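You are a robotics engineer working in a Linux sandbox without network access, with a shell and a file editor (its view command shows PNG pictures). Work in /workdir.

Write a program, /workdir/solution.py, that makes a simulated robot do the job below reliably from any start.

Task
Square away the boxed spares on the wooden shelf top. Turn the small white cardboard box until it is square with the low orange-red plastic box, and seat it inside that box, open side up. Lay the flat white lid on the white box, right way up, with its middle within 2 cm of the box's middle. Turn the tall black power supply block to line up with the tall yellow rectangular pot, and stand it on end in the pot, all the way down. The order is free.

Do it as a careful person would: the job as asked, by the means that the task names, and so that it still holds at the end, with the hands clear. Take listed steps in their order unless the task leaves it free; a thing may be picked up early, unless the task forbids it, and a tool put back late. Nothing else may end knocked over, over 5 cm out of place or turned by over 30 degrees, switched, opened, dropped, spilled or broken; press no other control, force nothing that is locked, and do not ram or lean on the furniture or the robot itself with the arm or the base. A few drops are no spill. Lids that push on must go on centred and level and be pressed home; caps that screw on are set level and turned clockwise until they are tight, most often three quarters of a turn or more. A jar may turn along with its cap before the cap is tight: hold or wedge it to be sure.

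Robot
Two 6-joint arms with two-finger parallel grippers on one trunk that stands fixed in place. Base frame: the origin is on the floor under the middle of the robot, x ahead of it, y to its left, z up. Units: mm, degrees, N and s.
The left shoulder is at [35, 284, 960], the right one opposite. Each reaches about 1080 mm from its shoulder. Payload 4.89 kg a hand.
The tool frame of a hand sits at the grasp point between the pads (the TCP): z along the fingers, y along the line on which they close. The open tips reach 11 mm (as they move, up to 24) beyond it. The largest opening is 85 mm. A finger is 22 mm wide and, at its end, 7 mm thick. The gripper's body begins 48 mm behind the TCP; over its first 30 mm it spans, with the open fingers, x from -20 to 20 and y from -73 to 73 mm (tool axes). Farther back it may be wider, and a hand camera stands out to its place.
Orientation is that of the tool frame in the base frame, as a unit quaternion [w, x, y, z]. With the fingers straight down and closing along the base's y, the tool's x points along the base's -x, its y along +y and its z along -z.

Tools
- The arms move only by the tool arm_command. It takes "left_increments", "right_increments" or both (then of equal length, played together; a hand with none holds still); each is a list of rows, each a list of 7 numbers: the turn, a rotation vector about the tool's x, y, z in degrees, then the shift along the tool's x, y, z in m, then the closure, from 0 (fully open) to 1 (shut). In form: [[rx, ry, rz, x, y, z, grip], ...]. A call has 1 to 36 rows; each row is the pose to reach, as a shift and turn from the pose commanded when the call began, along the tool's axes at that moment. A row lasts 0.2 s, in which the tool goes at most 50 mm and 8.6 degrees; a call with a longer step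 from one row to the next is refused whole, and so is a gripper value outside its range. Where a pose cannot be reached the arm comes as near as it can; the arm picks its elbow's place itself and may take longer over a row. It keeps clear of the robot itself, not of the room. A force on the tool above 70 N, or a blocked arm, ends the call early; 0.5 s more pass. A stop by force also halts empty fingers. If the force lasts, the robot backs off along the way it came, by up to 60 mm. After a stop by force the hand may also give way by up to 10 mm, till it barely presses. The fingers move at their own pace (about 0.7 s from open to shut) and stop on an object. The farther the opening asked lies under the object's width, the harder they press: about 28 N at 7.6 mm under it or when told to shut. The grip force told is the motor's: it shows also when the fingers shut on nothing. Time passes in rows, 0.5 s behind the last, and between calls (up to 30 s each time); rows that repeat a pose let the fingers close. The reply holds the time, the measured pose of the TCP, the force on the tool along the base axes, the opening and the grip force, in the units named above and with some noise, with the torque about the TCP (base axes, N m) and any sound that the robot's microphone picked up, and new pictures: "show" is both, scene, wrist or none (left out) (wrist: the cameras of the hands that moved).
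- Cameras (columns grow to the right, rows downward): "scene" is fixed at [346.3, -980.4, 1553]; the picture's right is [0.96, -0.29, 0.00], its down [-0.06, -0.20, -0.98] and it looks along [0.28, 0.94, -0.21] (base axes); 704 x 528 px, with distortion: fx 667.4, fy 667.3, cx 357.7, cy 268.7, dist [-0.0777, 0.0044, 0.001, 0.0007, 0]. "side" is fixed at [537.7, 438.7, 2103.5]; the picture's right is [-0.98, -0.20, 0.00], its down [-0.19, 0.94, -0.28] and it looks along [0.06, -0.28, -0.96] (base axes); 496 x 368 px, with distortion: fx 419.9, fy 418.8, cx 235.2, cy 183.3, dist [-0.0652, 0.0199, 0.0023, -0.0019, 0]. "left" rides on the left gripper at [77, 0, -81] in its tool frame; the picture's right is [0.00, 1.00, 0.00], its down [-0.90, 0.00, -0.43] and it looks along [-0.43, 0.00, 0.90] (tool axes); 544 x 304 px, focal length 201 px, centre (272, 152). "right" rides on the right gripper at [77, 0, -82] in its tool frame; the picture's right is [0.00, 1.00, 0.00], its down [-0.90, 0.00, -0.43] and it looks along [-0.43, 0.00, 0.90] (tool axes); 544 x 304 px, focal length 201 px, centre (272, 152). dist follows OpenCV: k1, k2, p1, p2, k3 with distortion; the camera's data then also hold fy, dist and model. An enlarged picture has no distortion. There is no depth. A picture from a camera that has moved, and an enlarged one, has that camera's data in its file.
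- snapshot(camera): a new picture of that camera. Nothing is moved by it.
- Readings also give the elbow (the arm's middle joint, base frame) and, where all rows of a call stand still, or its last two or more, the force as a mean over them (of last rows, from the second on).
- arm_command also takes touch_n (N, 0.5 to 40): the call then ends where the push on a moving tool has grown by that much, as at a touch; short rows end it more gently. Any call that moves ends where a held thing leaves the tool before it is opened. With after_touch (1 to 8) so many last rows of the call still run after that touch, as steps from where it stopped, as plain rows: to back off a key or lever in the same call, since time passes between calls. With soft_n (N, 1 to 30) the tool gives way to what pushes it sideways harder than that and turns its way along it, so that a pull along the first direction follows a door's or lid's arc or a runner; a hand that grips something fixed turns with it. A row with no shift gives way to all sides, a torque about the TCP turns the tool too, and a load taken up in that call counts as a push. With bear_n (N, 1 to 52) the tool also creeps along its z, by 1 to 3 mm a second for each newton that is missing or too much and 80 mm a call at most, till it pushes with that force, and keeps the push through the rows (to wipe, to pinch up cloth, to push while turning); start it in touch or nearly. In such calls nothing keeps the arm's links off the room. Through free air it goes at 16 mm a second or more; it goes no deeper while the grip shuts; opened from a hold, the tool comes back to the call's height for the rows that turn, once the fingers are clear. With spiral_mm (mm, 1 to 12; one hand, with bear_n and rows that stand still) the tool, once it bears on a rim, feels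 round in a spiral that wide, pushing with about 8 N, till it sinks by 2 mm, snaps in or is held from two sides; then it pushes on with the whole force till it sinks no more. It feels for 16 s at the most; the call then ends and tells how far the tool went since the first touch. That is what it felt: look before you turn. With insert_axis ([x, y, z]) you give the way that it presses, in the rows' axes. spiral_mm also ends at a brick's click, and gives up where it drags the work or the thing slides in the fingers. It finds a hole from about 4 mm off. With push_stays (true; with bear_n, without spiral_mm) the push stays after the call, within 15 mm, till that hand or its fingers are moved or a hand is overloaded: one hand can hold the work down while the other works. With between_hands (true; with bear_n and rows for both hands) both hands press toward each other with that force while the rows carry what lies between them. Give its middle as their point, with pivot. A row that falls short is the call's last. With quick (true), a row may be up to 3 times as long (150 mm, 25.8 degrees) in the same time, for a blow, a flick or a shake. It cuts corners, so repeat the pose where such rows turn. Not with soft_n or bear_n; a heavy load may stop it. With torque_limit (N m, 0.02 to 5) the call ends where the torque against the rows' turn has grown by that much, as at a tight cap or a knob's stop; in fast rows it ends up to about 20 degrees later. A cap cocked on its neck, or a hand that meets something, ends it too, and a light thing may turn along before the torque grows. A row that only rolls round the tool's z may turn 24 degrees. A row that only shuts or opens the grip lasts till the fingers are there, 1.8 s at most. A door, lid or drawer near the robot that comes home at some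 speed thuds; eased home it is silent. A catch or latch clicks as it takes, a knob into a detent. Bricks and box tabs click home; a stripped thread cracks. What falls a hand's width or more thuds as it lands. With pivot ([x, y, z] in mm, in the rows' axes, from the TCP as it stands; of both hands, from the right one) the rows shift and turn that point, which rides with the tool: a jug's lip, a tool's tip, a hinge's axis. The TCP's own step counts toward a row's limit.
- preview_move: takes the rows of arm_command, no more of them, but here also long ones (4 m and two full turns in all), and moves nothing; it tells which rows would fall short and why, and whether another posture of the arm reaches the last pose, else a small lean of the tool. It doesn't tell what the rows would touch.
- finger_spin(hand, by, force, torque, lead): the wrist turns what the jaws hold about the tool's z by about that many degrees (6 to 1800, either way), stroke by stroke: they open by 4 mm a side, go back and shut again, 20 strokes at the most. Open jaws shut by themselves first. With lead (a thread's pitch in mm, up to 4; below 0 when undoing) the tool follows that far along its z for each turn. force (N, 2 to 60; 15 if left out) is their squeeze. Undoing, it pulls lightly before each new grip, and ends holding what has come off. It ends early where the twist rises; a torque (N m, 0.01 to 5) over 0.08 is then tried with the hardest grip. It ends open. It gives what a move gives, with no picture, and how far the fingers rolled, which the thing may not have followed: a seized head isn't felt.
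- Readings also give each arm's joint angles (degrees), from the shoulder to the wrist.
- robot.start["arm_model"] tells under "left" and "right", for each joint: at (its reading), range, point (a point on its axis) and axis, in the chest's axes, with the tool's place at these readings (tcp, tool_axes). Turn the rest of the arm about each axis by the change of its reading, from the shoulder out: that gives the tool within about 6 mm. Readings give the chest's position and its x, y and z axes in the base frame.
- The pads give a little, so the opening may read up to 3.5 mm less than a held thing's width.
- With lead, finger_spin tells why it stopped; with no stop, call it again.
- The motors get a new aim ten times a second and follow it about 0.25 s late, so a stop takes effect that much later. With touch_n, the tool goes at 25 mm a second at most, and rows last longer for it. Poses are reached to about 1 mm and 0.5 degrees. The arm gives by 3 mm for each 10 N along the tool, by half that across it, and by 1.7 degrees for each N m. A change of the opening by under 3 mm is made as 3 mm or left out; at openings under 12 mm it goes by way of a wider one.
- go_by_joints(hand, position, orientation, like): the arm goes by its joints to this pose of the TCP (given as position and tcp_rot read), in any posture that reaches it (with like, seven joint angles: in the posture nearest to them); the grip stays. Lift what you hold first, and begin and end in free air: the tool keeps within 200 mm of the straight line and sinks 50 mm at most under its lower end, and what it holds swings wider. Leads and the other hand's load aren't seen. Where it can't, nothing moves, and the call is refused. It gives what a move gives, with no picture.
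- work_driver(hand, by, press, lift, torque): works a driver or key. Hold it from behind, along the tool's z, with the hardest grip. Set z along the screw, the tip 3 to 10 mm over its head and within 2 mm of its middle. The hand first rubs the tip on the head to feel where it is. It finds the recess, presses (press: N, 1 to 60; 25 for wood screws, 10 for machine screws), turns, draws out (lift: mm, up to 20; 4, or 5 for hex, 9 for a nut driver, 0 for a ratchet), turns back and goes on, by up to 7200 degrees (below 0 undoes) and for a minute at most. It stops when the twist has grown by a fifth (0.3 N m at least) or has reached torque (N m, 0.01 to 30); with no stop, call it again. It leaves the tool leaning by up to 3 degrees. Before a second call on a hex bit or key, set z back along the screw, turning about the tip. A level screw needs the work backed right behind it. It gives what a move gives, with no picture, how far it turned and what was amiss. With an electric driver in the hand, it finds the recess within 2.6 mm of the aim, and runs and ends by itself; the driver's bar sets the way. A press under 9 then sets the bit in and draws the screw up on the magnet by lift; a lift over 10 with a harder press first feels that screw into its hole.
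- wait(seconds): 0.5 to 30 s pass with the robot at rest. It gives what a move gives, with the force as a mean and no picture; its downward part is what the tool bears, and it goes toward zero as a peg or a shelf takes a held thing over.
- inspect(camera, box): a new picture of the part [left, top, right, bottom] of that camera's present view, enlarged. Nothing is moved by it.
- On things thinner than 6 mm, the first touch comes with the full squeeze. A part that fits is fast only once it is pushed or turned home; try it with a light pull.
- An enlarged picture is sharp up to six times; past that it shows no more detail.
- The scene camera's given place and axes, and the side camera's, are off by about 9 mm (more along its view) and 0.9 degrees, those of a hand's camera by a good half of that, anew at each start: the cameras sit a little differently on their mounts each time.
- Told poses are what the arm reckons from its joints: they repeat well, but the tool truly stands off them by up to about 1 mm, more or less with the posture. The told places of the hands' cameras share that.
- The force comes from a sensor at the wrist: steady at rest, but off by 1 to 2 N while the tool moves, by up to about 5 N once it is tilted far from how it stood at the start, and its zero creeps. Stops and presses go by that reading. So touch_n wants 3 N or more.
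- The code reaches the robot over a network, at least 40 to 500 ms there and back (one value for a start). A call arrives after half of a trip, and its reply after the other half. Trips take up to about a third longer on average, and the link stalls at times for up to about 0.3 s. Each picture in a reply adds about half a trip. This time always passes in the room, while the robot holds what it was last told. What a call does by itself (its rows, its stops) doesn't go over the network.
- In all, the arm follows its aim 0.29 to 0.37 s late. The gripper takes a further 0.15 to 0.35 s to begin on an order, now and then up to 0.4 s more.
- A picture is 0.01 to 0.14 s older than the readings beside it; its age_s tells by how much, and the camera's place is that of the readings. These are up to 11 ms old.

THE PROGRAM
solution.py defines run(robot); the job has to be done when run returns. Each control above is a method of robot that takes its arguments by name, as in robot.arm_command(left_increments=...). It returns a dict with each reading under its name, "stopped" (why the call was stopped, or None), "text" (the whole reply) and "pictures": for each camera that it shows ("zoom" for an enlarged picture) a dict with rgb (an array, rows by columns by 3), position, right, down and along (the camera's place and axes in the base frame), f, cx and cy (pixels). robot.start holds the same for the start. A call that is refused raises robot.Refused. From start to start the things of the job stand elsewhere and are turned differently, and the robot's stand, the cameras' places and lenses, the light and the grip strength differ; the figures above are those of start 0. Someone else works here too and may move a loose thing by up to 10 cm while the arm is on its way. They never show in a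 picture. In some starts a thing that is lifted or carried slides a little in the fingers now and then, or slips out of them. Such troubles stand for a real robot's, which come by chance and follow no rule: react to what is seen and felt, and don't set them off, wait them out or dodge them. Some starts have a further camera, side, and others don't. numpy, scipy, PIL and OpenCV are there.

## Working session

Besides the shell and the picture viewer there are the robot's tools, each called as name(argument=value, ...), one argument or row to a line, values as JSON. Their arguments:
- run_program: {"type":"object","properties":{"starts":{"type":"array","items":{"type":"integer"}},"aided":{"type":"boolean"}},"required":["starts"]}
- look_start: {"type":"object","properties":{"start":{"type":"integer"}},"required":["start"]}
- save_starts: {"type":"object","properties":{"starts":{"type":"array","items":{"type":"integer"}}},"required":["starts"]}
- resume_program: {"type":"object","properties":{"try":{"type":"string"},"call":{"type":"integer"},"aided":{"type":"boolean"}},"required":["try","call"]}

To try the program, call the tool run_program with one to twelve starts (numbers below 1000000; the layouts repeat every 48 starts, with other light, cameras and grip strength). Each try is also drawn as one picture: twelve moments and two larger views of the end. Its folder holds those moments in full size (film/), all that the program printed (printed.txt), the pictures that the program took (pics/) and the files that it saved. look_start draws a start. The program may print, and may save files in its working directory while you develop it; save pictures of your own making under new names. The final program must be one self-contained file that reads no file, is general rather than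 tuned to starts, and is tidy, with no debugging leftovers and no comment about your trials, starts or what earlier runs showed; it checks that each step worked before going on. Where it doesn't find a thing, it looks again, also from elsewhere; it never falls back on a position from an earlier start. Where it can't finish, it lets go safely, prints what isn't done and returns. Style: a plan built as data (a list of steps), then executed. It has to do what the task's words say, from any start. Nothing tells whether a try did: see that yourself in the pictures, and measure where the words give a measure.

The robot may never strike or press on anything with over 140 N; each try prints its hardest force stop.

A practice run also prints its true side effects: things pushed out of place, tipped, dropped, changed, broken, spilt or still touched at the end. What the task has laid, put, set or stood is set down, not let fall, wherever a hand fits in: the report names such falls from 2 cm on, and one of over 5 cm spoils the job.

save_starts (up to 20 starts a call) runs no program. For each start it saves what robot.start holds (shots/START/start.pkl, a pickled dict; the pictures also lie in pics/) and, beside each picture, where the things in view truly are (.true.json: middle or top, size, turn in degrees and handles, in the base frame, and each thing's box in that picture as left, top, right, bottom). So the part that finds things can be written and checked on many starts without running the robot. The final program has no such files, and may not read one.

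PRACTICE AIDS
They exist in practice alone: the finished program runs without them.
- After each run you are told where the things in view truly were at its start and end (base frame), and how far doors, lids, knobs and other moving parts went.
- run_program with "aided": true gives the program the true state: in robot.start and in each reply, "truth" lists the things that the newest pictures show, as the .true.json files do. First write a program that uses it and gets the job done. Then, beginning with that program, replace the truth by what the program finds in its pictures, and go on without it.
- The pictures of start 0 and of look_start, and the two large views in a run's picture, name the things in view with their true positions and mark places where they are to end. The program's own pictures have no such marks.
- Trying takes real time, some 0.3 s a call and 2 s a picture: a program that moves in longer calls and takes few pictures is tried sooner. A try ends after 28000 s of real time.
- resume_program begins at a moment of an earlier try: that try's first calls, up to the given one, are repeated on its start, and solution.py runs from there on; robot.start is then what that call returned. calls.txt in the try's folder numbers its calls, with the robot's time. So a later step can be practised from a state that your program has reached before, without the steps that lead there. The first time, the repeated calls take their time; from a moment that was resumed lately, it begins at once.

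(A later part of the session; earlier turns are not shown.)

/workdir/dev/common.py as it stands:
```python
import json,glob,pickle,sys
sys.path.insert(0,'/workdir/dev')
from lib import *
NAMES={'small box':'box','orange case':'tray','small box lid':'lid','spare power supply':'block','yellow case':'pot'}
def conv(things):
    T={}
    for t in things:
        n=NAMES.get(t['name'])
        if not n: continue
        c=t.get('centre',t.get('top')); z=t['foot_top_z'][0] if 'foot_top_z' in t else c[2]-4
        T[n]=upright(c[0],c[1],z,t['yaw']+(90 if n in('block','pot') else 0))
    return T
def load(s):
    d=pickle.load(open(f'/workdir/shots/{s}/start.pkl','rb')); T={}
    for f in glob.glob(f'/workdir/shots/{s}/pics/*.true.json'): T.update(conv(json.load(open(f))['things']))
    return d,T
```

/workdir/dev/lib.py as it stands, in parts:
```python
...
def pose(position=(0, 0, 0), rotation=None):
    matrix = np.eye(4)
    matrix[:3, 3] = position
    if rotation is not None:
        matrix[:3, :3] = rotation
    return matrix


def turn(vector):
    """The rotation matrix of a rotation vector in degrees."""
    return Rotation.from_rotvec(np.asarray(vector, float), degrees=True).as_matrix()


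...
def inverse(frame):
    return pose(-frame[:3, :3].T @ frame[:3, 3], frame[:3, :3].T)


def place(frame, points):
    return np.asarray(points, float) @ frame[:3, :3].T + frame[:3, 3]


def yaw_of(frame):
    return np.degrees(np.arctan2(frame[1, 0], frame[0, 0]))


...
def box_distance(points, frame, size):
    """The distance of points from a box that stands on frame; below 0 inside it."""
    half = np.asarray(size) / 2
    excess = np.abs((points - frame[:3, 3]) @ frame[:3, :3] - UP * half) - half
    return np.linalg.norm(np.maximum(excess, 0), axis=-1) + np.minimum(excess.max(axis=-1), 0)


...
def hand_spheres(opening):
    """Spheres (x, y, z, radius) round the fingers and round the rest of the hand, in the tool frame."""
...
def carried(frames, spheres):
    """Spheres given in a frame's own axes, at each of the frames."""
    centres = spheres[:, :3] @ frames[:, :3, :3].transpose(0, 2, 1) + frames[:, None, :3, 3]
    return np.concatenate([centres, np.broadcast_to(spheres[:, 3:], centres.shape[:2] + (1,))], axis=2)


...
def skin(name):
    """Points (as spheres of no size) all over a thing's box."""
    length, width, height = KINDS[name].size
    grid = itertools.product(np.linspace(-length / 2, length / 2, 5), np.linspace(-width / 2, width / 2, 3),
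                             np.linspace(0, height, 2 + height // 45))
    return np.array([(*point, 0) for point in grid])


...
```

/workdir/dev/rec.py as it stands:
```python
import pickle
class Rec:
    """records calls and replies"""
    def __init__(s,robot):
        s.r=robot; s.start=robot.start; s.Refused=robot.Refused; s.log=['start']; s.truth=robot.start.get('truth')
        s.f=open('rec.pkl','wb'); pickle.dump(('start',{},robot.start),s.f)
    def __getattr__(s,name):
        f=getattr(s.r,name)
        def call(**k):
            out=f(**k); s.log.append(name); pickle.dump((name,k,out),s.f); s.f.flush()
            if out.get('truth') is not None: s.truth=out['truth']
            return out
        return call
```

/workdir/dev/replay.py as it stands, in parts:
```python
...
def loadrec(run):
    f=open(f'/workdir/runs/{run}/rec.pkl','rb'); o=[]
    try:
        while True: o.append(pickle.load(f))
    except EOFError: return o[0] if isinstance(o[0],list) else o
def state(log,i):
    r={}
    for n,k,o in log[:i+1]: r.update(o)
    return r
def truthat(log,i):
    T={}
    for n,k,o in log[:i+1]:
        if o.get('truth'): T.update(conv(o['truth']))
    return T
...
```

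```bash
cd /workdir; cat dev/dbg.py dev/brief.sh dev/replay.py dev/build.sh; ls runs; du -sh runs; df -h . | tail -1; nproc
```

```text
"""debug harness: logs fits against the truth, records all calls"""
import sys,pickle,time,traceback
import lib
from common import *
from rec import Rec
NO_SIDE=False; DROPS=None; SEED=0
def install(robot):
    if NO_SIDE: robot.start['pictures'].pop('side',None)
    R=Rec(robot); log=open('log.txt','w'); T={}; RAW={}
    def P(*a): print(*a,file=log,flush=True)
    def upd():
        if R.truth:
            T.update(conv(R.truth)); RAW.update({NAMES[t['name']]:t for t in R.truth if t['name'] in NAMES})
    og=Rec.__getattr__
    class R2(Rec):
        def __getattr__(s,name):
            f=og(s,name)
            def call(**k):
                o=f(**k); upd()
                if o.get('stopped'): P(f'     #{len(s.log)-1} stop',o['stopped'][:75])
                return o
            return call
    R.__class__=R2; upd()
    def e(n,F):
        if n not in RAW: return ''
        t=RAW[n]; c=np.array(t['centre']) if 'centre' in t else np.array(t['top'])+UP*(KINDS[n].size[2]/2-4)
        d=middle(n,F)-c
        return f"({d[0]:.1f} {d[1]:.1f} {d[2]:.1f} y{wrap(yaw_of(F)-yaw_of(T[n]),180):.1f} t{tilt_of(F):.1f}/{t.get('tilt',0)})"
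    last=[None,None,None]; alt=[None]
    of=lib.fit_outlines
    def fit(views,things,freedoms,*a):
        f=of(views,things,freedoms,*a)
        if last[1] is views and last[2] is freedoms:
            alt[0]=f
            if f.support['lid']>max(last[0].support['lid']+FACE_MARGIN,.75): alt[0],last[0]=last[0],f
        else: last[:]=f,views,freedoms
        return f
    lib.fit_outlines=fit
    def fs():
        f,v,_=last
        return ''.join(x.camera[0] if x.camera!='side' else 'd' for x in v)+' '+' '.join(f"{n} s{f.support[n]:.2f}/{f.in_view[n]} d{f.doubt[n]:.1f}{e(n,f.things[n])}" for n in f.support)
    def wrapm(cls,name,after):
        o=getattr(cls,name)
        def w(s,*a,**k):
            try: r=o(s,*a,**k)
            except Trouble as t: P(f'#{len(R.log)-1} {name} TROUBLE',str(t)[:150]); raise
            m=after(s,r,*a)
            if m is not None: P(f'#{len(R.log)-1} {name}',m)
            return r
        setattr(cls,name,w)
    wrapm(lib.Eyes,'check',lambda s,r,g,*a:('ok ' if set(g)<=set(r) else f'MISS {set(g)-set(r)} ')+fs()+(' ev%.2f'%evenness(last[1],last[0].things)+' UP'*s.room.lid_upturned+' alt%.2f'%alt[0].support['lid'] if 'lid' in last[0].support else ''))
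    wrapm(lib.Eyes,'adopt',lambda s,r,f:None if s.room.shelf else fs())
    wrapm(lib.Eyes,'follow_held',lambda s,r,h,n,g,t:f'{r[1]} '+fs()+' -> '+e(n,s.room.things[n])+' slid %.1f %.1f'%apart(r[0],g))
    wrapm(lib.Eyes,'search',lambda s,r,n,*a:f'{n} {r[0]:.2f} '+(e(n,r[1]) if r[1] is not None else 'none'))
    wrapm(lib.Eyes,'align_camera',lambda s,r,v,*a:f'{r} '+fs())
    wrapm(lib.Eyes,'aim',lambda s,r,*a:None if r else 'failed')
    def sv(s,r):
        pickle.dump((s.room.things,s.room.clutter,s.room.top,s.calibration),open('room.pkl','wb')); return f'top {s.room.top:.1f} t={s.body.readings["time_s"]}'
    wrapm(lib.Eyes,'survey',sv)
    wrapm(lib.Eyes,'find_again',lambda s,r,n:None)
    from t_plan import desc
    def rel(s,st):
        if st.thing not in T or st.target not in T: return ''
        room=Room(); room.things=T; o=inverse(seat(room,st.target))@T[st.thing]; b=inverse(seat(s.room,st.target))@s.room.things[st.thing]
        return f"{st.thing} true {o[:3,3].round(1)} y{wrap(yaw_of(o),180):.0f} t{RAW[st.thing].get('tilt')} seen {b[:3,3].round(1)} t{tilt_of(b):.1f}"
    wrapm(lib.Job,'is_done',lambda s,r,st:f'{r} '+rel(s,st))
    oa=lib.Job.approach
    def ap(s): P('MOVE',s.move.style,s.move.name,'UP'*s.room.upturned(s.move.name),'tilt',RAW.get(s.move.name,{}).get('tilt'),s.move.target,desc(s.move,s.body.arms),'allow',s.room.clutter_allowance); return oa(s)
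    lib.Job.approach=ap
    if DROPS:
        import random; rnd=random.Random(int(abs(robot.start['left_position'][0])*10)+SEED); left=[DROPS[1]]; oc=lib.Job.carry
        lib.PLAN[:]=[st for st in lib.PLAN if st.thing in DROPS[2]]
        def carry(s):
            m=s.move
            if m.name==DROPS[0] and m.target and left[0] and len(m.carry):
                fine=np.vstack([line(a,b,step=3) for a,b in zip([s.body.tool(m.hand),*m.carry],m.carry)])
                d=np.linalg.norm(((fine@inverse(m.grasp.tool))-m.goal)[:,:2,3],axis=1); want=rnd.uniform(*DROPS[3])
                k=max(2,np.argmax(d<want)); left[0]-=1
                s.body.go(m.hand,fine[1:k+1],pace=20); off=inverse(m.goal)@s.body.tool(m.hand)@inverse(m.grasp.tool)
                s.body.set_jaws(m.hand,KINDS[m.name].size[1]+6); s.body.wait(1.5); s.eyes.snapshot('scene'); s.eyes.snapshot('left'); s.eyes.snapshot('right')
                t=RAW[m.name]; P('DROP at',off[:3,3].round(),'->',place(inverse(m.goal),t['centre']).round(),'tilt',t.get('tilt'),'yaw %.0f'%wrap(yaw_of(T[m.name])-yaw_of(m.goal),180))
                s.body.asked_opening[m.hand]=KINDS[m.name].size[1]+6
                raise Trouble('dropped')
            return oc(s)
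        lib.Job.carry=carry
    for n in ('approach','grip','lift','turn_over','drag','swivel','carry','release','let_go'): wrapm(lib.Job,n,lambda s,r:None)
    wrapm(lib.Job,'lower',lambda s,r:f"{(s.body.tool(s.move.hand)-s.move.descent[-1])[:3,3].round(1)}")
    wrapm(lib.Job,'replan',lambda s,r,*a:desc(s.move,s.body.arms))
    return R,P
def run(robot):
    R,P=install(robot); t0=time.process_time()
    try: lib.run(R)
    except Exception: P(traceback.format_exc()); raise
    finally: P('cpu',round(time.process_time()-t0),'pics',sum(n in('snapshot','inspect') for n in R.log),'rss',__import__('resource').getrusage(0).ru_maxrss//1024)
#!/bin/bash
for d in "$@"; do echo "== $d"; awk '/survey top/{f=1} f' $d/log.txt | grep -E "MOVE|TROUBLE|search|replan|stop|lower|failed|cpu|Error|survey|MISS|DROP|is_done True lid|follow_held False|slid ([4-9]|[1-9][0-9])\." | grep -v "changed by as much" | sed -E 's/\(([-0-9. ]+) y([-0-9.]+) t[0-9.]+\/[0-9]+\)/(\1)/g' | cut -c1-${W:-170}; done
from common import *
from surv import tile,draw
def loadrec(run):
    f=open(f'/workdir/runs/{run}/rec.pkl','rb'); o=[]
    try:
        while True: o.append(pickle.load(f))
    except EOFError: return o[0] if isinstance(o[0],list) else o
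def state(log,i):
    r={}
    for n,k,o in log[:i+1]: r.update(o)
    return r
def truthat(log,i):
    T={}
    for n,k,o in log[:i+1]:
        if o.get('truth'): T.update(conv(o['truth']))
    return T
def views(log,idx,cal=None):
    arms={h:Arm(log[0][2],h) for h in HANDS}; out=[]
    for i in idx:
        n,k,o=log[i]
        if n not in('inspect','snapshot'): continue
        r=state(log,i)
        sp=np.vstack([whole_arm(arms[h],np.array(r[f'{h}_joint angles'])[MOVING_JOINTS],r[f'{h}_gripper_width'])[0] for h in HANDS])
        pic=o['pictures']['zoom' if n=='inspect' else k['camera']]
        w=wood_colour(log[0][2]['pictures'][k['camera']]['rgb'].astype(np.float32))
        out.append(View(k['camera'],pic,sp,WOOD if w is None else w))
    if cal: cal.apply(out)
    return out
def burst(log,i):
    j=i
    while log[j-1][0] in('inspect','snapshot') and i-j<7: j-=1
    return range(j,i+1)
def room(run): return pickle.load(open(f'/workdir/runs/{run}/room.pkl','rb'))
#!/bin/bash
cd /workdir; cat dev/src/*.py > dev/lib.py
005_start0
005_start11
005_start14
005_start2
005_start21
005_start28
005_start3
005_start30
005_start31
005_start5
005_start8
005_start9
006_start14
006_start2
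006_start28
006_start3
006_start5
006_start9
007_start10
007_start12
007_start13
007_start16
007_start17
007_start19
007_start20
007_start22
007_start23
007_start24
007_start25
007_start6
008_start1
008_start13
008_start15
008_start21
008_start23
008_start26
008_start27
008_start29
008_start30
008_start31
008_start6
008_start7
009_start2
009_start3
010_start2
011_start2
012_start1
012_start13
012_start20
012_start21
012_start23
012_start24
012_start3
012_start31
012_start5
012_start6
012_start7
012_start9
013_start20
013_start23
013_start24
013_start31
013_start5
013_start8
013_start9
014_start0
014_start10
014_start11
014_start12
014_start14
014_start15
014_start4
015_start16
015_start17
015_start18
015_start19
015_start22
015_start25
015_start26
017_start18
017_start27
018_start28
018_start29
018_start30
018_start32
018_start33
018_start34
018_start35
019_start2
020_start2
020_start50
020_start53
020_start59
020_start61
020_start66
020_start68
021_start0
021_start12
021_start14
021_start3
021_start30
021_start32
021_start7
023_start0
024_start1
024_start12
024_start14
024_start20
024_start3
024_start32
024_start7
7.9G	runs
/dev/vda        252G  9.4G   72G  12% /
2
```

```bash
cd /workdir; grep -n "" runs/024_start7/log.txt | sed -n '1,200p' | awk '/survey top/{f=1} f' | cut -c1-230 | tail -60; ls runs/024_start7
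```

```text
119:#421 check MISS {'box'} lrd box s0.61/66.0 d8.7(-0.7 0.4 5.4 y-0.5 t1.4/0) lid s0.86/111.0 d1.3(0.0 0.2 1.5 y0.4 t0.2/0) ev0.89 alt0.05
120:#426 search box 0.53 (-0.5 1.5 3.3 y-0.6 t2.3/0)
121:#429 check MISS {'box'} lrd box s0.41/56.0 d10.2(-1.0 0.2 2.8 y-0.7 t0.3/0) lid s0.88/74.0 d3.9(-0.2 0.0 1.5 y0.3 t0.9/0) ev0.95 alt0.80
122:#434 search box 0.82 (-0.6 1.4 5.1 y-0.4 t2.3/0)
123:#437 check ok lrd box s0.64/157.0 d1.9(-1.3 1.0 5.1 y-0.4 t0.9/0) lid s0.00/0.0 d19.7(-0.2 0.1 0.9 y0.3 t0.4/0) ev0.94 alt0.00
124:#437 is_done False lid true [-0.8 -0.6  0. ] y-1 t0 seen [ 0.2 -0.5 -4.2] t0.9
125:#440 check MISS {'box', 'tray'} lrd box s0.72/29.0 d10.2(-0.9 0.8 4.9 y-0.5 t0.9/0) tray s0.55/210.0 d2.0(-11.8 10.3 0.2 y0.5 t0.0/0) lid s0.00/0.0 d19.7(-0.2 0.1 0.9 y0.3 t0.4/0) ev0.94 alt0.00
126:#445 check MISS {'box', 'tray'} lrd box s0.73/50.0 d3.2(-1.1 0.3 4.4 y0.1 t0.7/0) tray s0.47/178.0 d1.8(-10.9 9.3 0.2 y0.4 t0.0/0) lid s0.00/0.0 d19.7(-0.2 0.1 1.0 y0.3 t0.4/0) ev0.91 alt0.00
127:#448 search box 0.68 (-1.1 0.3 5.2 y-0.5 t0.5/0)
128:#451 check MISS {'box'} lrd box s0.45/147.0 d8.9(-1.0 0.4 4.6 y-0.0 t0.9/0) lid s0.71/24.0 d10.2(-0.2 0.1 1.0 y0.3 t0.2/0) ev0.91 alt0.00
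129:#451 search tray 0.71 (0.5 2.5 0.2 y-0.2 t0.0/0)
130:#454 check ok lrd tray s0.87/186.0 d0.7(0.8 0.8 0.2 y0.5 t0.0/0)
131:#459 search box 0.94 (-0.5 0.3 4.2 y-0.8 t0.2/0)
132:#459 check MISS {'box'}  box s0.00/0.0 d19.7(-0.5 0.3 4.2 y-0.8 t0.2/0) lid s0.00/0.0 d19.7(-0.2 0.1 1.0 y0.3 t0.4/0) ev1.00 alt0.00
133:#464 search box 0.77 (-0.9 0.5 0.7 y-1.2 t0.0/0)
134:#467 check ok lrd box s0.68/21.0 d2.8(-2.0 0.3 0.8 y-1.1 t0.0/0) lid s0.93/128.0 d1.0(0.1 0.1 0.2 y0.3 t0.3/0) ev0.93 alt0.80
135:#467 is_done True box true [ 8.2 -7.6  0. ] y1 t0 seen [-5.8  8.4  4.4] t0.9
136:#470 check MISS {'box', 'lid'} lrd lid s0.77/33.0 d13.2(1.8 2.2 -0.7 y0.5 t1.3/0) box s0.87/65.0 d7.9(-1.4 0.7 3.1 y-0.8 t0.6/0) ev0.94 UP alt0.68
137:#475 check MISS {'lid'} lrd lid s0.00/0.0 d19.7(0.1 0.1 0.2 y0.3 t0.3/0) box s0.93/124.0 d1.8(-0.9 0.3 3.3 y-0.6 t0.2/0) ev0.94 UP alt0.00
138:#478 search lid 0.89 (2.3 1.0 4.1 y0.4 t0.8/0)
139:#481 check MISS {'lid'} lrd lid s0.89/81.0 d2.2(4.0 1.0 1.5 y0.4 t0.3/0) ev0.94 UP alt0.00
140:#486 search lid 0.93 (2.8 0.9 4.2 y0.5 t0.7/0)
141:#489 check ok lrd lid s0.89/83.0 d1.7(2.2 1.4 3.6 y0.0 t0.6/0) ev0.91 UP alt0.88
142:#489 is_done False lid true [-0.8 -0.6  0. ] y-1 t0 seen [1.  2.3 0.3] t0.8
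143:#492 check ok lrd box s0.94/155.0 d1.7(-1.0 0.5 3.8 y-0.7 t0.4/0) tray s0.84/191.0 d0.7(0.5 0.9 0.3 y0.5 t0.1/0) lid s0.71/25.0 d14.2(2.3 2.2 0.5 y0.7 t2.8/0) ev0.91 UP alt0.63
144:#492 is_done True box true [ 8.2 -7.6  0. ] y1 t0 seen [-6.9  8.8  3. ] t0.3
145:#495 check MISS {'box', 'lid'} lrd lid s0.86/61.0 d2.7(3.4 0.7 2.7 y0.4 t0.1/0) box s0.87/68.0 d7.3(-1.4 1.0 8.6 y-0.7 t0.9/0) ev0.91 UP alt0.57
146:#500 check MISS {'box', 'lid'} lrd lid s0.72/68.0 d2.0(4.5 0.6 1.7 y0.5 t0.6/0) box s0.86/61.0 d8.1(-1.4 0.6 5.0 y-0.6 t1.0/0) ev0.92 UP alt0.37
147:#503 search lid 0.85 (1.2 1.2 5.7 y0.2 t4.7/0)
148:#506 check ok lrd lid s0.88/192.0 d1.1(0.3 0.1 0.8 y0.3 t0.4/0) ev0.90 alt0.67
149:#506 search box 0.87 (0.1 0.7 3.3 y-1.0 t0.6/0)
150:#507 check MISS {'box'} d box s0.23/3.0 d14.8(-0.2 -0.1 3.3 y-0.7 t0.7/0) lid s0.71/24.0 d10.2(0.0 0.1 0.9 y0.3 t0.4/0) ev0.89 alt0.00
151:#512 search box 0.63 (-0.2 0.7 3.8 y-0.6 t1.4/0)
152:#515 check MISS {'box'} lrd box s0.67/20.0 d10.4(-0.4 0.8 4.0 y-0.4 t0.4/0) lid s0.82/49.0 d4.6(0.2 -0.1 2.1 y0.4 t1.9/0) ev0.89 alt0.81
153:#520 search box 0.95 (-0.1 0.5 3.5 y-0.7 t0.9/0)
154:#522 check MISS {'box'} ld box s0.75/30.0 d10.0(-2.2 1.2 3.2 y-0.6 t2.1/0) lid s0.83/49.0 d3.1(-0.0 -0.0 3.4 y0.6 t3.2/0) ev0.93 alt0.50
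155:#527 search box 0.95 (0.1 0.5 3.5 y-0.8 t0.2/0)
156:#527 check MISS {'box'}  box s0.00/0.0 d19.7(0.1 0.5 3.5 y-0.8 t0.2/0) lid s0.00/0.0 d19.7(0.3 0.1 0.8 y0.3 t0.4/0) ev1.00 alt0.00
157:#532 search box 0.73 (-0.5 1.0 3.8 y-0.6 t1.0/0)
158:#532 check MISS {'box'}  box s0.00/0.0 d19.7(-0.5 1.0 3.8 y-0.6 t1.0/0) lid s0.00/0.0 d19.7(0.3 0.1 0.8 y0.3 t0.4/0) ev1.00 alt0.00
159:#537 search box 0.93 (-1.1 0.9 5.8 y-1.0 t1.2/0)
160:#540 check MISS {'box'} lrd box s0.84/54.0 d3.0(-1.3 0.8 4.4 y-0.3 t0.9/0) lid s0.00/0.0 d19.7(0.3 0.1 0.8 y0.3 t0.4/0) ev0.92 alt0.00
161:#545 search box 0.87 (1.1 1.2 2.2 y-0.8 t0.2/0)
162:#548 check MISS {'box'} lrd box s0.67/20.0 d3.6(-1.5 0.3 2.2 y-0.6 t0.2/0) lid s0.93/128.0 d1.2(0.1 -0.1 0.3 y0.3 t0.2/0) ev0.95 alt0.75
163:#553 search box 0.71 (0.7 0.9 3.8 y-0.2 t1.0/0)
164:#556 check MISS {'box'} lrd box s0.63/17.0 d11.7(-0.3 1.0 3.8 y-0.5 t1.1/0) lid s0.08/2.0 d17.1(0.3 0.0 0.0 y0.3 t0.9/0) ev0.94 alt0.70
165:#556 find_again TROUBLE cannot find the white box
166:#556 is_done TROUBLE cannot find the white box
167:#556 check MISS {'box', 'lid'}  lid s0.00/0.0 d19.7(0.3 0.1 0.8 y0.3 t0.4/0) box s0.00/0.0 d19.7(-1.0 0.5 3.8 y-0.7 t0.4/0) ev1.00 alt0.00
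168:#558 check MISS {'box', 'lid'}  lid s0.00/0.0 d19.7(0.3 0.1 0.8 y0.3 t0.4/0) box s0.00/0.0 d19.7(-1.0 0.5 3.8 y-0.7 t0.4/0) ev1.00 alt0.00
169:#561 search lid 0.87 (0.6 0.5 0.6 y-0.0 t0.5/0)
170:#564 check ok lrd lid s0.85/192.0 d1.2(0.2 0.2 0.8 y0.3 t0.3/0) ev0.90 alt0.66
171:#564 search box 0.58 (0.2 0.9 2.1 y-1.3 t0.2/0)
172:#567 check ok lrd box s0.66/19.0 d1.0(-1.3 0.4 2.1 y-0.3 t0.2/0) lid s0.91/107.0 d1.2(0.3 0.2 0.6 y0.3 t0.2/0) ev0.90 alt0.78
173:#567 is_done True lid true [-0.8 -0.6  0. ] y-1 t0 seen [ 0.5  0.1 -1.5] t0.1
174:#570 check ok lrd box s0.64/18.0 d1.1(-1.1 0.5 2.1 y-0.6 t0.2/0) tray s0.87/202.0 d0.8(0.8 0.8 0.3 y0.4 t0.1/0) lid s0.91/107.0 d1.0(0.3 0.3 0.6 y0.3 t0.3/0) ev0.93 alt0.78
175:#570 is_done True box true [ 8.2 -7.6  0. ] y1 t0 seen [-6.8  9.1  1.3] t0.1
176:#573 check ok lrd lid s0.91/107.0 d1.2(0.4 0.2 0.6 y0.3 t0.1/0) box s0.66/19.0 d1.0(-1.2 0.4 2.1 y-0.3 t0.2/0) ev0.90 alt0.78
177:#573 is_done True lid true [-0.8 -0.6  0. ] y-1 t0 seen [ 0.5  0.1 -1.5] t0.1
178:cpu 66 pics 386 rss 329
calls.txt
film
film.png
log.txt
printed.txt
rec.pkl
room.pkl
solution.py
```

```bash
cd /workdir; grep -n "" runs/024_start7/log.txt | sed -n '1,120p' | awk '/survey top/{f=1} f' | cut -c1-230 | head -100; sed -n '255,280p' runs/024_start7/calls.txt | cut -c1-200
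```

```text
14:#47 survey top 1099.5 t=83.1
15:#53 check ok llrrdd box s0.91/255.0 d0.7(0.0 0.9 0.9 y-0.2 t0.0/0) tray s0.88/230.0 d0.7(-0.3 1.4 0.4 y0.3 t0.0/0)
16:#53 is_done False box true [-168.2  -32.9   -4. ] y-47 t0 seen [167.9  32.2  -4. ] t0.0
17:MOVE lift box  tilt 0 tray l t25 b0 z79 l0 h79 e39 c1.5 allow 0
18:#59 check ok lrd box s0.93/207.0 d0.6(0.0 0.5 0.7 y-0.4 t0.1/0)
19:#63 check ok lrd box s0.85/166.0 d0.6(-0.1 0.4 0.6 y-0.3 t0.1/0)
20:#71 follow_held True lrdd box s0.87/158.0 d0.8(-0.2 -0.2 -0.0 y0.1 t0.5/0) tray s0.94/188.0 d0.6(-0.0 1.0 0.2 y0.2 t0.0/0) -> (-0.2 -0.2 -0.0 y0.1 t0.5/0) slid 0.4 0.1
21:#76 follow_held True lrdd box s0.91/203.0 d0.7(0.7 0.0 -0.2 y-0.2 t0.8/1) tray s0.95/179.0 d0.6(-0.0 0.9 0.2 y0.2 t0.0/0) -> (0.7 0.0 -0.2 y-0.2 t0.8/1) slid 0.4 0.3
22:#81 follow_held True lrdd box s0.89/216.0 d0.7(-0.1 -0.0 -0.3 y0.1 t0.6/0) tray s0.94/165.0 d0.6(0.1 0.9 0.2 y0.4 t0.0/0) -> (-0.1 -0.0 -0.3 y0.1 t0.6/0) slid 0.3 0.2
23:#85 follow_held True lrd box s0.87/191.0 d0.8(0.6 0.1 0.0 y-0.5 t0.4/0) tray s0.92/119.0 d0.7(0.1 0.8 0.1 y0.3 t0.0/0) -> (0.6 0.1 0.0 y-0.5 t0.4/0) slid 0.5 0.0
24:#89 follow_held True lrd box s0.91/184.0 d0.8(-0.2 0.9 -0.6 y0.5 t0.6/1) tray s0.90/105.0 d0.7(0.0 1.0 0.1 y0.3 t0.0/0) -> (-0.2 0.9 -0.6 y0.5 t0.6/1) slid 0.4 0.1
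25:#93 follow_held True lrd box s0.90/175.0 d0.9(0.4 0.1 0.1 y0.4 t0.2/0) tray s0.86/122.0 d0.7(-0.1 1.0 0.1 y0.2 t0.0/0) -> (0.4 0.1 0.1 y0.4 t0.2/0) slid 0.4 0.4
26:#97 follow_held True lrd box s0.90/179.0 d0.8(0.9 -0.0 -0.0 y0.5 t1.7/1) tray s0.90/104.0 d0.7(-0.3 1.0 0.1 y0.3 t0.0/0) -> (0.9 -0.0 -0.0 y0.5 t1.7/1) slid 5.0 1.9
27:#101 follow_held True lrd box s0.89/185.0 d0.8(0.0 0.4 -0.3 y0.5 t0.3/0) tray s0.90/110.0 d0.7(-0.3 1.0 0.2 y0.3 t0.0/0) -> (0.0 0.4 -0.3 y0.5 t0.3/0) slid 0.3 0.1
28:     #102 stop stopped in row 24 (left hand): the force on the tool changed by as much as 
29:#102 lower [-0.4 -0.3 -0.5]
30:#108 check ok lrd box s0.93/136.0 d0.7(-0.2 0.6 0.7 y0.3 t0.0/0) tray s0.80/150.0 d0.7(-0.1 1.1 0.2 y0.4 t0.0/0)
31:#108 is_done True box true [-0.8 -0.5  0. ] y0 t0 seen [ 0.7  1.  -0. ] t0.0
32:#113 check ok lrrdd lid s0.87/72.0 d1.0(-0.6 1.0 0.4 y0.1 t0.0/0) box s0.93/137.0 d0.7(-0.2 0.7 0.7 y0.4 t0.0/0) ev0.91 alt0.86
33:#113 is_done False lid true [-235.8  159.3  -81. ] y48 t0 seen [ 235.2 -160.9  -81.4] t0.0
34:MOVE lift lid  tilt 0 box l t20 b4 z24 l0 h36 e33 c2.4 allow 0
35:#118 check ok ld lid s0.91/98.0 d0.8(-1.0 0.7 0.5 y0.1 t0.0/0) ev0.91 alt0.71
36:#121 check ok ld lid s0.89/80.0 d0.8(-1.1 0.7 0.5 y0.1 t0.0/0) ev0.79 alt0.44
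37:DROP at [-45.  30.  36.] -> [-47.  88. -76.] tilt 180 yaw 1
38:#131 carry TROUBLE dropped
39:#138 check MISS {'lid'} lrd lid s0.14/81.0 d3.7(-30.2 -48.3 -0.4 y0.6 t0.0/180) box s0.94/148.0 d0.7(-0.5 0.7 0.6 y0.4 t0.1/0) ev1.00 alt0.10
40:#143 check MISS {'lid'} lrd lid s0.23/97.0 d2.6(-32.9 -46.8 -0.4 y0.3 t0.0/180) ev1.00 alt0.19
41:#146 search lid 0.89 (-3.5 0.3 -0.4 y-0.3 t0.0/180)
42:#149 check ok lrd lid s0.92/159.0 d0.7(-2.0 0.0 -0.4 y-0.3 t0.0/180) ev0.68 alt0.94
43:#149 is_done False lid true [-47.8  88.2 -81. ] y1 t180 seen [ 48.  -87.2 -82.1] t0.0
44:MOVE lift lid  tilt 180 box l t40 b48 z24 l0 h36 e67 c9.3 allow 0
45:#155 check ok lrd lid s0.87/148.0 d0.8(-1.5 0.9 -0.3 y-0.4 t0.0/180) ev0.74 UP alt0.71
46:#155 approach TROUBLE the white lid is not seen as it was
47:#162 check ok lrd lid s0.82/149.0 d0.8(-1.3 0.8 -0.1 y-0.5 t0.0/180) box s0.91/123.0 d0.7(-1.1 0.3 0.7 y0.5 t0.1/0) ev0.75 UP alt0.68
48:#162 is_done False lid true [-47.8  88.2 -81. ] y1 t180 seen [ 47.3 -88.9 -81.8] t0.0
49:MOVE lift lid UP tilt 180 None l t10 b40 z23 l0 h22 e57 c7.6 allow 0
50:#168 check ok lrd lid s0.91/128.0 d0.8(-0.9 0.7 -0.1 y-0.4 t0.0/180) ev0.74 UP alt0.64
51:#171 check ok ld lid s0.91/101.0 d0.9(-1.0 0.7 -0.1 y-0.3 t0.0/180) ev0.68 UP alt0.70
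52:#178 follow_held True lrd lid s0.91/102.0 d1.1(-0.8 1.0 0.1 y-0.1 t0.2/180) -> (-0.8 1.0 0.1 y-0.1 t0.2/180) slid 2.6 0.2
53:#182 follow_held True lrd lid s0.92/125.0 d1.0(-0.8 0.5 -0.1 y0.5 t0.6/179) -> (-0.8 0.5 -0.1 y0.5 t0.6/179) slid 0.2 0.1
54:#186 follow_held True lrd lid s0.92/126.0 d1.1(-0.4 0.2 -0.1 y0.5 t0.1/180) -> (-0.4 0.2 -0.1 y0.5 t0.1/180) slid 0.4 0.2
55:#190 follow_held True lrd lid s0.92/126.0 d1.1(-0.4 0.3 -0.3 y0.5 t0.2/180) -> (-0.4 0.3 -0.3 y0.5 t0.2/180) slid 0.2 0.0
56:     #191 stop stopped in row 9 (left hand): the force on the tool changed by as much as w
57:#191 lower [0.6 0.9 0.2]
58:#197 check ok lrd lid s0.95/175.0 d0.8(-0.6 0.3 -0.1 y0.6 t0.0/180) box s0.90/92.0 d0.7(-0.9 0.4 0.7 y0.5 t0.1/0) ev0.85 UP alt0.76
59:#197 is_done False lid true [-125.4  134.4  -81. ] y0 t180 seen [ 124.  -135.4  -81.8] t0.1
60:MOVE turn over lid UP tilt 180 None l t-45 b50 z24 l112 h93 e92 c10.6 allow 0
61:#204 check ok lrd lid s0.95/189.0 d0.7(-0.5 0.6 -0.0 y0.5 t0.0/180) ev0.96 UP alt0.82
62:#208 check ok lrd lid s0.93/168.0 d0.7(-0.6 0.7 0.0 y0.6 t0.0/180) ev0.96 UP alt0.85
63:#222 check ok llrd lid s0.90/202.0 d0.6(-0.5 0.4 0.1 y0.0 t0.0/0) box s0.90/117.0 d0.7(-0.6 0.4 0.7 y0.5 t0.1/0) ev0.96 alt0.60
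64:#222 is_done False lid true [-116.3  133.2  -81. ] y1 t0 seen [ 114.9 -134.2  -81.6] t0.0
65:MOVE lift lid  tilt 0 box l t20 b4 z24 l0 h36 e33 c2.1 allow 0
66:#228 check ok lrd lid s0.94/160.0 d0.7(-0.6 0.6 0.1 y0.0 t0.0/0) ev0.82 alt0.75
67:#232 check ok lrd lid s0.91/123.0 d0.7(-0.7 0.6 0.2 y0.0 t0.0/0) ev0.52 alt0.53
68:DROP at [ 61. -82.  29.] -> [ 61. -82. -76.] tilt 0 yaw 0
69:#242 carry TROUBLE dropped
70:#249 check ok lrd lid s0.93/138.0 d0.7(-0.1 0.5 0.1 y-0.2 t0.0/0) box s0.92/128.0 d0.7(-0.6 0.6 0.6 y0.5 t0.0/0) ev0.68 alt0.66
71:#249 is_done False lid true [-62.3  81.2 -81. ] y1 t0 seen [ 61.  -81.9 -81.5] t0.0
72:MOVE lift lid  tilt 0 box l t15 b40 z24 l0 h36 e27 c6.9 allow 0
73:#255 check ok lrd lid s0.93/150.0 d0.7(-0.3 0.7 0.2 y-0.2 t0.0/0) ev0.70 alt0.65
74:#259 check ok lrd lid s0.91/121.0 d0.8(-0.4 0.8 0.2 y-0.2 t0.0/0) ev0.69 alt0.31
75:#267 follow_held True lrrd lid s0.87/111.0 d1.0(-0.4 0.4 -0.0 y-0.0 t0.6/0) box s0.91/101.0 d0.7(-0.7 0.8 0.6 y0.4 t0.0/0) -> (-0.4 0.4 -0.0 y-0.0 t0.6/0) slid 1.0 0.7
76:#271 follow_held False lrd lid s0.81/131.0 d1.0(-1.3 0.5 -0.1 y-0.4 t16.1/16) box s0.02/53.0 d2.4(-10.6 28.9 0.7 y4.3 t0.0/0) -> (-1.3 0.5 -0.1 y-0.4 t16.1/16) slid 8.9 15.6
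77:#274 search box 0.70 (-0.4 0.4 0.7 y0.4 t0.1/0)
78:#277 check ok lrd box s0.70/127.0 d0.7(-0.8 0.3 0.7 y0.4 t0.1/0)
79:#277 replan l t31 b48 z26 l0 h36 e44 c6.9
80:#281 follow_held True lrd lid s0.81/132.0 d0.9(-0.5 0.6 -0.5 y-0.2 t3.4/3) box s0.65/100.0 d0.9(-0.7 0.5 0.7 y0.3 t0.1/0) -> (-0.5 0.6 -0.5 y-0.2 t3.4/3) slid 1.0 3.3
81:#285 follow_held True lrd lid s0.87/137.0 d0.9(-0.1 0.9 0.2 y0.2 t0.3/0) box s0.68/108.0 d0.9(-0.6 0.5 0.8 y0.3 t0.1/0) -> (-0.1 0.9 0.2 y0.2 t0.3/0) slid 0.2 0.2
82:#289 follow_held True lrd lid s0.82/135.0 d0.9(-0.7 0.4 0.2 y0.3 t0.5/0) box s0.68/109.0 d0.9(-0.7 0.6 0.8 y0.3 t0.1/0) -> (-0.7 0.4 0.2 y0.3 t0.5/0) slid 0.4 0.3
83:#293 follow_held True lrd lid s0.85/132.0 d0.9(0.3 0.8 -0.3 y0.3 t0.2/0) box s0.67/106.0 d0.9(-0.8 0.6 0.8 y0.4 t0.1/0) -> (0.3 0.8 -0.3 y0.3 t0.2/0) slid 0.1 0.1
84:     #294 stop stopped in row 13 (left hand): the force on the tool changed by as much as 
85:#294 lower [-0.4 -0.6  2.1]
86:#300 check MISS {'box'} lrd lid s0.91/177.0 d1.0(-0.1 0.2 0.8 y0.3 t0.5/0) box s0.43/59.0 d1.1(-1.4 0.9 0.8 y-0.3 t0.1/0) ev0.95 alt0.88
87:#305 check MISS {'box'} lrd box s0.35/86.0 d1.1(-1.4 0.3 0.9 y0.3 t0.1/0) lid s0.87/192.0 d1.2(-0.0 0.2 1.4 y0.4 t0.3/0) ev0.94 alt0.90
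88:#308 search box 0.38 (-0.2 0.7 0.8 y-0.6 t0.1/0)
89:#311 check MISS {'box'} lrd box s0.34/86.0 d1.1(-1.3 0.3 0.8 y0.2 t0.1/0) lid s0.87/192.0 d1.2(-0.0 0.2 1.3 y0.4 t0.3/0) ev0.94 alt0.90
90:#316 search box 0.41 (-0.0 0.8 0.9 y-0.5 t0.1/0)
91:#319 check MISS {'box'} lrd box s0.46/58.0 d0.9(-0.7 0.9 0.8 y-0.6 t0.1/0) lid s0.84/192.0 d1.1(-0.1 0.2 1.3 y0.3 t0.5/0) ev0.88 alt0.79
92:#324 search box 0.46 (-0.1 0.7 0.9 y-0.4 t0.1/0)
93:#327 check MISS {'box'} lrd box s0.41/56.0 d0.8(-1.2 0.5 0.9 y-0.4 t0.1/0) lid s0.91/183.0 d1.1(-0.2 0.1 0.9 y0.3 t0.4/0) ev0.94 alt0.80
94:#332 search box 0.45 (316.3 -81.4 -3.7 y67.3 t0.0/0)
95:#335 check MISS {'box'} lrd box s0.35/161.0 d1.4(314.7 -82.1 -3.8 y67.2 t0.0/0)
96:#340 search box 0.76 (0.8 1.0 3.4 y-1.0 t1.2/0)
97:#343 check MISS {'box'} lrd box s0.49/111.0 d2.6(-1.2 0.7 4.7 y-0.2 t0.9/0) lid s0.00/0.0 d19.7(-0.2 0.1 0.8 y0.3 t0.4/0) ev0.94 alt0.44
98:#348 search box 0.67 (0.8 1.3 3.6 y-1.0 t1.2/0)
99:#351 check MISS {'box'} lrd box s0.41/54.0 d10.2(-1.3 0.8 3.2 y-0.2 t0.2/0) lid s0.91/155.0 d1.3(-0.2 0.3 1.9 y0.4 t0.4/0) ev0.93 alt0.86
100:#356 search box 0.72 (1.6 1.0 2.6 y-1.1 t1.3/0)
101:#359 check MISS {'box'} lrd box s0.40/55.0 d10.2(-1.1 0.2 2.2 y-0.2 t0.6/0) lid s0.88/73.0 d3.3(-0.4 -0.1 0.8 y0.3 t0.4/0) ev0.94 alt0.83
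102:#364 search box 0.72 (1.4 1.3 0.9 y-0.9 t0.1/0)
103:#367 check MISS {'box'} lrd box s0.35/88.0 d1.1(-1.4 0.6 0.8 y0.0 t0.1/0) lid s0.88/192.0 d1.4(-0.1 0.4 2.0 y0.4 t0.4/0) ev0.94 alt0.88
104:#367 find_again TROUBLE cannot find the white box
105:#367 is_done TROUBLE cannot find the white box
106:#370 check MISS {'box'} lrd lid s0.88/192.0 d1.4(-0.1 0.4 1.9 y0.4 t0.4/0) box s0.35/88.0 d1.1(-1.3 0.7 0.8 y0.0 t0.1/0) ev0.94 alt0.89
107:#375 check MISS {'box'} lrd box s0.33/87.0 d1.2(-1.2 0.2 0.9 y0.4 t0.1/0) lid s0.85/192.0 d1.1(-0.0 0.2 1.2 y0.3 t0.4/0) ev0.91 alt0.78
108:#378 search box 0.51 (0.1 1.2 3.6 y-0.5 t1.5/0)
109:#381 check MISS {'box'} lrd box s0.44/97.0 d9.2(0.0 0.9 5.4 y-0.4 t2.4/0) lid s0.71/90.0 d2.0(1.6 2.1 -0.9 y0.4 t4.2/0) ev0.90 alt0.68
110:#386 search box 0.28 (-0.3 0.8 0.8 y-0.6 t0.1/0)
111:#389 check MISS {'box'} lrd box s0.42/56.0 d0.8(-1.3 0.8 0.8 y-0.3 t0.1/0) lid s0.87/192.0 d1.1(-0.2 0.4 1.6 y0.3 t0.4/0) ev0.88 alt0.80
112:#394 search box 0.30 (-0.5 0.7 0.9 y-0.5 t0.1/0)
113:#397 check MISS {'box'} lrd box s0.41/56.0 d0.8(-1.2 0.4 0.9 y-0.4 t0.1/0) lid s0.91/188.0 d1.1(-0.2 0.1 1.0 y0.3 t0.4/0) ev0.94 alt0.80
255 346.0 s inspect
256 349.2 s arm_command
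257 349.3 s inspect
258 349.4 s inspect
259 349.5 s inspect
260 350.5 s arm_command
261 352.5 s arm_command
262 353.6 s wait
263 355.2 s arm_command
264 355.4 s inspect
265 355.5 s inspect
266 355.7 s inspect
267 355.8 s inspect
268 360.0 s arm_command
269 360.1 s inspect
270 360.2 s inspect
271 360.4 s inspect
272 360.7 s snapshot
273 360.9 s snapshot
274 361.0 s snapshot
275 361.5 s inspect
276 361.6 s inspect
277 361.8 s inspect
278 364.7 s arm_command
279 364.8 s inspect
280 364.9 s inspect
```

```bash
cd /workdir/dev; cat > t.py <<'E'
from replay import *
log=loadrec('024_start7')
T=truthat(log,267); r=state(log,267)
def tool(r,h): return pose(r[f'{h}_position'],Rotation.from_quat(r[f'{h}_tcp_rot'],scalar_first=True).as_matrix())
t0=tool(r,'left'); g=inverse(T['lid'])@t0
n,k,o=log[268]; B=inverse(T['box'])
print(k.keys(), o['text'][:600])
for row in k['left_increments']:
    t=t0@pose(np.array(row[3:6])*1000,turn(row[:3])); L=t@inverse(g); rel=B@L
    pts=place(L,[(x,y,0) for x in np.linspace(-54,54,40) for y in np.linspace(-30,30,20)])
    f,b=(carried(t[None],s)[0] for s in hand_spheres(60))
    print(rel[:3,3].round(), round(yaw_of(rel)), 'gap lid-box %.1f'%box_distance(pts,T['box'],KINDS['box'].size).min(), 'skin %.1f'%box_distance(place(L,skin('lid')[:,:3]),T['box'],KINDS['box'].size).min(),'fing %.1f body %.1f'%((box_distance(f[:,:3],T['box'],KINDS['box'].size)-f[:,3]).min(),(box_distance(b[:,:3],T['box'],KINDS['box'].size)-b[:,3]).min()))
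T2=truthat(log,271)
for n in ('box','tray'): print(n,(inverse(T[n])@T2[n])[:3,3].round(1),yaw_of(inverse(T[n])@T2[n]))
E
python3 t.py
```

```text
dict_keys(['left_increments']) time_s: 360.0
left_position: [731.3, 47.3, 1240.9]
left_tcp_rot: [0.127, 0.279, 0.951, -0.036]
left_force: [0.3, -0.1, 1.3]
left_moment: [0.04, -0.04, 0.05]
left_gripper_width: 60.0
left_grasp_force: 16.3
left_joint angles: [17.8, 31.9, 0.0, 38.9, 85.6, 86.3, -14.4]
left_elbow: [272.1, 345.0, 1321.0]
right_position: [517.6, 14.5, 1306.1]
right_tcp_rot: [0.412, 0.418, 0.746, 0.314]
right_force: [1.1, -1.2, 0.1]
right_moment: [0.02, 0.07, 0.11]
right_gripper_width: 85.2
right_grasp_force: 0.1
right_joint angles: [42.3, 1.5, 0.0, 96.0, 155.4, 119.8, 84.0]
right_elbow: [64.0, -406.9, 1385.1]
left 
[-59.  86.  20.] 1 gap lid-box 26.3 skin 26.6 fing 36.0 body 33.3
[-52.  97.  24.] 1 gap lid-box 36.6 skin 36.6 fing 36.8 body 30.5
[-48. 100.  38.] 1 gap lid-box 39.9 skin 40.0 fing 36.4 body 29.2
[-47.  95.  57.] 1 gap lid-box 35.2 skin 35.2 fing 32.3 body 34.0
[-46.  90.  77.] 1 gap lid-box 30.4 skin 30.5 fing 30.1 body 45.5
[-46.  86.  96.] 1 gap lid-box 27.8 skin 27.8 fing 33.1 body 60.7
[-45.  81. 115.] 1 gap lid-box 36.4 skin 36.4 fing 44.4 body 77.7
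[-44.  76. 134.] 1 gap lid-box 51.5 skin 51.6 fing 59.9 body 95.6
[-43.  71. 153.] 1 gap lid-box 69.0 skin 69.1 fing 77.3 body 113.9
[-43.  67. 172.] 1 gap lid-box 87.5 skin 87.5 fing 95.4 body 132.4
[-40.  60. 181.] 0 gap lid-box 96.0 skin 96.0 fing 103.0 body 139.9
[-32.  48. 167.] 0 gap lid-box 82.4 skin 82.4 fing 87.9 body 124.8
[-24.  36. 154.] 0 gap lid-box 68.9 skin 68.9 fing 73.1 body 109.8
[-16.  24. 140.] 0 gap lid-box 55.3 skin 55.3 fing 58.8 body 95.0
[ -8.  12. 127.] 0 gap lid-box 41.7 skin 41.7 fing 45.1 body 80.7
[ -3.   4. 118.] 0 gap lid-box 32.6 skin 32.7 fing 36.0 body 72.2
[ -0.  -0. 113.] 0 gap lid-box 28.1 skin 28.1 fing 31.7 body 68.2
box [ 23.6 -18.    0. ] -4.000000000000002
tray [ 15.1 -10.4   0. ] -4.000000000000002
```

```bash
cd /workdir/dev; cat > t.py <<'E'
from replay import *
log=loadrec('024_start7')
print(log[268][2]['text'][600:]); print({k:v for k,v in log[268][2].items() if k not in('text','pictures','truth') and 'left' not in k and 'right' not in k})
for i in (263,267,271,277):
    T=truthat(log,i); print(i)
    for n in T: print('  ',n,T[n][:3,3].round(1),round(yaw_of(T[n])))
for i in range(262,275):
    o=log[i][2]
    print(i,log[i][0],[(t['name'][:10],t.get('centre',t.get('top')),t.get('tilt')) for t in o.get('truth',[]) if t['name'] in NAMES and NAMES[t['name']] in('box','lid','tray')])
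print(open('/workdir/runs/024_start7/printed.txt').read()[-1500:])
E
python3 t.py; cat /workdir/dev/common.py
```

```text
joints allow a turn about the tool's z of: [160.0, -190.0]
chest position: [0.0, 0.3, 959.8]
chest axes: [[1.0, -0.0001, 0.0001], [0.0001, 1.0, -0.0001], [-0.0001, 0.0001, 1.0]]
{'stopped': None, 'time_s': 360.0, 'chest position': [0.0, 0.3, 959.8], 'chest axes': [[1.0, -0.0001, 0.0001], [0.0001, 1.0, -0.0001], [-0.0001, 0.0001, 1.0]]}
263
   box [ 766.   25. 1104.] -33
   tray [ 767.   25. 1100.] -33
   lid [ 758.  127. 1122.] -32
   block [ 785. -165. 1100.] 101
   pot [ 915. -115. 1100.] -139
267
   box [ 766.   25. 1104.] -33
   tray [ 767.   25. 1100.] -33
   lid [ 758.  127. 1122.] -32
   block [ 785. -165. 1100.] 101
   pot [ 915. -115. 1100.] -139
271
   box [ 776.   -3. 1104.] -37
   tray [ 774.    8. 1100.] -37
   lid [ 767.   25. 1187.] -32
   block [ 785. -165. 1100.] 101
   pot [ 915. -115. 1100.] -139
277
   box [ 776.   -3. 1104.] -37
   tray [ 774.    8. 1100.] -37
   lid [ 767.   25. 1187.] -32
   block [ 785. -165. 1100.] 101
   pot [ 915. -115. 1100.] -139
262 wait [('small box', [766.0, 25.0, 1146.0], 0), ('orange cas', [767.0, 25.0, 1104.0], None), ('small box ', [758.0, 127.0, 1106.0], 0)]
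263 arm_command [('small box', [766.0, 25.0, 1146.0], 0), ('orange cas', [767.0, 25.0, 1104.0], None), ('small box ', [758.0, 127.0, 1128.0], 0)]
264 inspect [('small box', [766.0, 25.0, 1146.0], 0), ('orange cas', [767.0, 25.0, 1104.0], None), ('small box ', [758.0, 127.0, 1128.0], 0)]
265 inspect [('small box', [766.0, 25.0, 1146.0], 0), ('orange cas', [767.0, 25.0, 1104.0], None), ('small box ', [758.0, 127.0, 1128.0], 0)]
266 inspect [('small box', [766.0, 25.0, 1146.0], 0), ('orange cas', [767.0, 25.0, 1104.0], None), ('small box ', [758.0, 127.0, 1128.0], 0)]
267 inspect [('small box', [766.0, 25.0, 1146.0], 0), ('orange cas', [767.0, 25.0, 1104.0], None), ('small box ', [758.0, 127.0, 1128.0], 0)]
268 arm_command [('small box', [776.0, -3.0, 1146.0], 0), ('orange cas', [774.0, 8.0, 1104.0], None), ('small box ', [766.0, 25.0, 1208.0], 16)]
269 inspect [('small box', [776.0, -3.0, 1146.0], 0), ('orange cas', [774.0, 8.0, 1104.0], None), ('small box ', [766.0, 25.0, 1208.0], 16)]
270 inspect [('small box', [776.0, -3.0, 1146.0], 0), ('orange cas', [774.0, 8.0, 1104.0], None), ('small box ', [767.0, 25.0, 1208.0], 16)]
271 inspect [('small box', [776.0, -3.0, 1146.0], 0), ('orange cas', [774.0, 8.0, 1104.0], None), ('small box ', [767.0, 25.0, 1208.0], 16)]
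272 snapshot [('small box', [776.0, -3.0, 1146.0], 0), ('orange cas', [774.0, 8.0, 1104.0], None), ('small box ', [767.0, 25.0, 1208.0], 16)]
273 snapshot [('small box', [776.0, -3.0, 1146.0], 0), ('orange cas', [774.0, 8.0, 1104.0], None), ('small box ', [767.0, 25.0, 1208.0], 16)]
274 snapshot [('small box', [776.0, -3.0, 1146.0], 0), ('small box ', [767.0, 25.0, 1208.0], 16)]
lay the lid on the white box: dropped
lay the lid on the white box: the white lid is not seen as it was
lay the lid on the white box: dropped
lay the lid on the white box: cannot find the white box
lay the lid on the white box: cannot find the white box

import json,glob,pickle,sys
sys.path.insert(0,'/workdir/dev')
from lib import *
NAMES={'small box':'box','orange case':'tray','small box lid':'lid','spare power supply':'block','yellow case':'pot'}
def conv(things):
    T={}
    for t in things:
        n=NAMES.get(t['name'])
        if not n: continue
        c=t.get('centre',t.get('top')); z=t['foot_top_z'][0] if 'foot_top_z' in t else c[2]-4
        T[n]=upright(c[0],c[1],z,t['yaw']+(90 if n in('block','pot') else 0))
    return T
def load(s):
    d=pickle.load(open(f'/workdir/shots/{s}/start.pkl','rb')); T={}
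    for f in glob.glob(f'/workdir/shots/{s}/pics/*.true.json'): T.update(conv(json.load(open(f))['things']))
    return d,T
```

```bash
cd /workdir; for d in runs/*; do [ -f $d/printed.txt ] && grep -H -E "slipped|slid too|Not done|not seen as" $d/printed.txt; done | sed 's#runs/##; s#/printed.txt##' | cut -c1-140 | awk '!/^02[134]/' ; ls runs | wc -l
```

```text
009_start3:Not done: stand the power supply in the yellow pot.
012_start5:Not done: seat the white box in the orange-red box.
012_start5:Not done: lay the lid on the white box.
012_start9:Not done: seat the white box in the orange-red box.
012_start9:Not done: lay the lid on the white box.
013_start5:lay the lid on the white box: the white lid has slipped out
015_start18:stand the power supply in the yellow pot: the power supply has slipped out
015_start18:Not done: lay the lid on the white box.
019_start2:stand the power supply in the yellow pot: the power supply has slid too far in the fingers
019_start2:stand the power supply in the yellow pot: the power supply has slid too far in the fingers
020_start2:stand the power supply in the yellow pot: the power supply has slid too far in the fingers
020_start66:stand the power supply in the yellow pot: the power supply has slid too far in the fingers
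111
```

```bash
cd /workdir; for d in runs/01[2-9]* runs/020*; do [ -f $d/log.txt ] && grep -H -E "slid ([4-9]|[1-9][0-9])\." $d/log.txt; done | sed -E 's#runs/##; s#/log.txt:[^ ]* follow_held [A-Za-z]* [a-z]* ([a-z]*) .* slid# \1#' | awk '{a[$1]=a[$1]" | "$2" "$3" "$4} END{for(k in a) print k,a[k]}' | sort
```

```text
012_start6  | block 5.2 0.3 | block 4.8 0.3 | box 5.7 1.7
012_start9  | block 4.5 0.0
013_start20  | block 6.0 2.0
013_start5  | block 4.0 0.3 | box 5.0 2.9
015_start17  | lid 5.1 2.8
015_start18  | block 23.3 1.1 | block 7.4 1.9 | lid 6.2 0.3
015_start19  | block 6.6 1.1
017_start18  | block 10.8 0.5
017_start27  | block 6.5 0.6 | box 4.5 1.5
020_start2  | block 22.7 0.4 | block 5.0 0.8
020_start53  | block 5.3 0.4 | box 4.0 8.2
020_start61  | box 4.7 0.2
020_start66  | block 32.4 0.9 | block 6.7 0.8 | box 10.6 0.2
```

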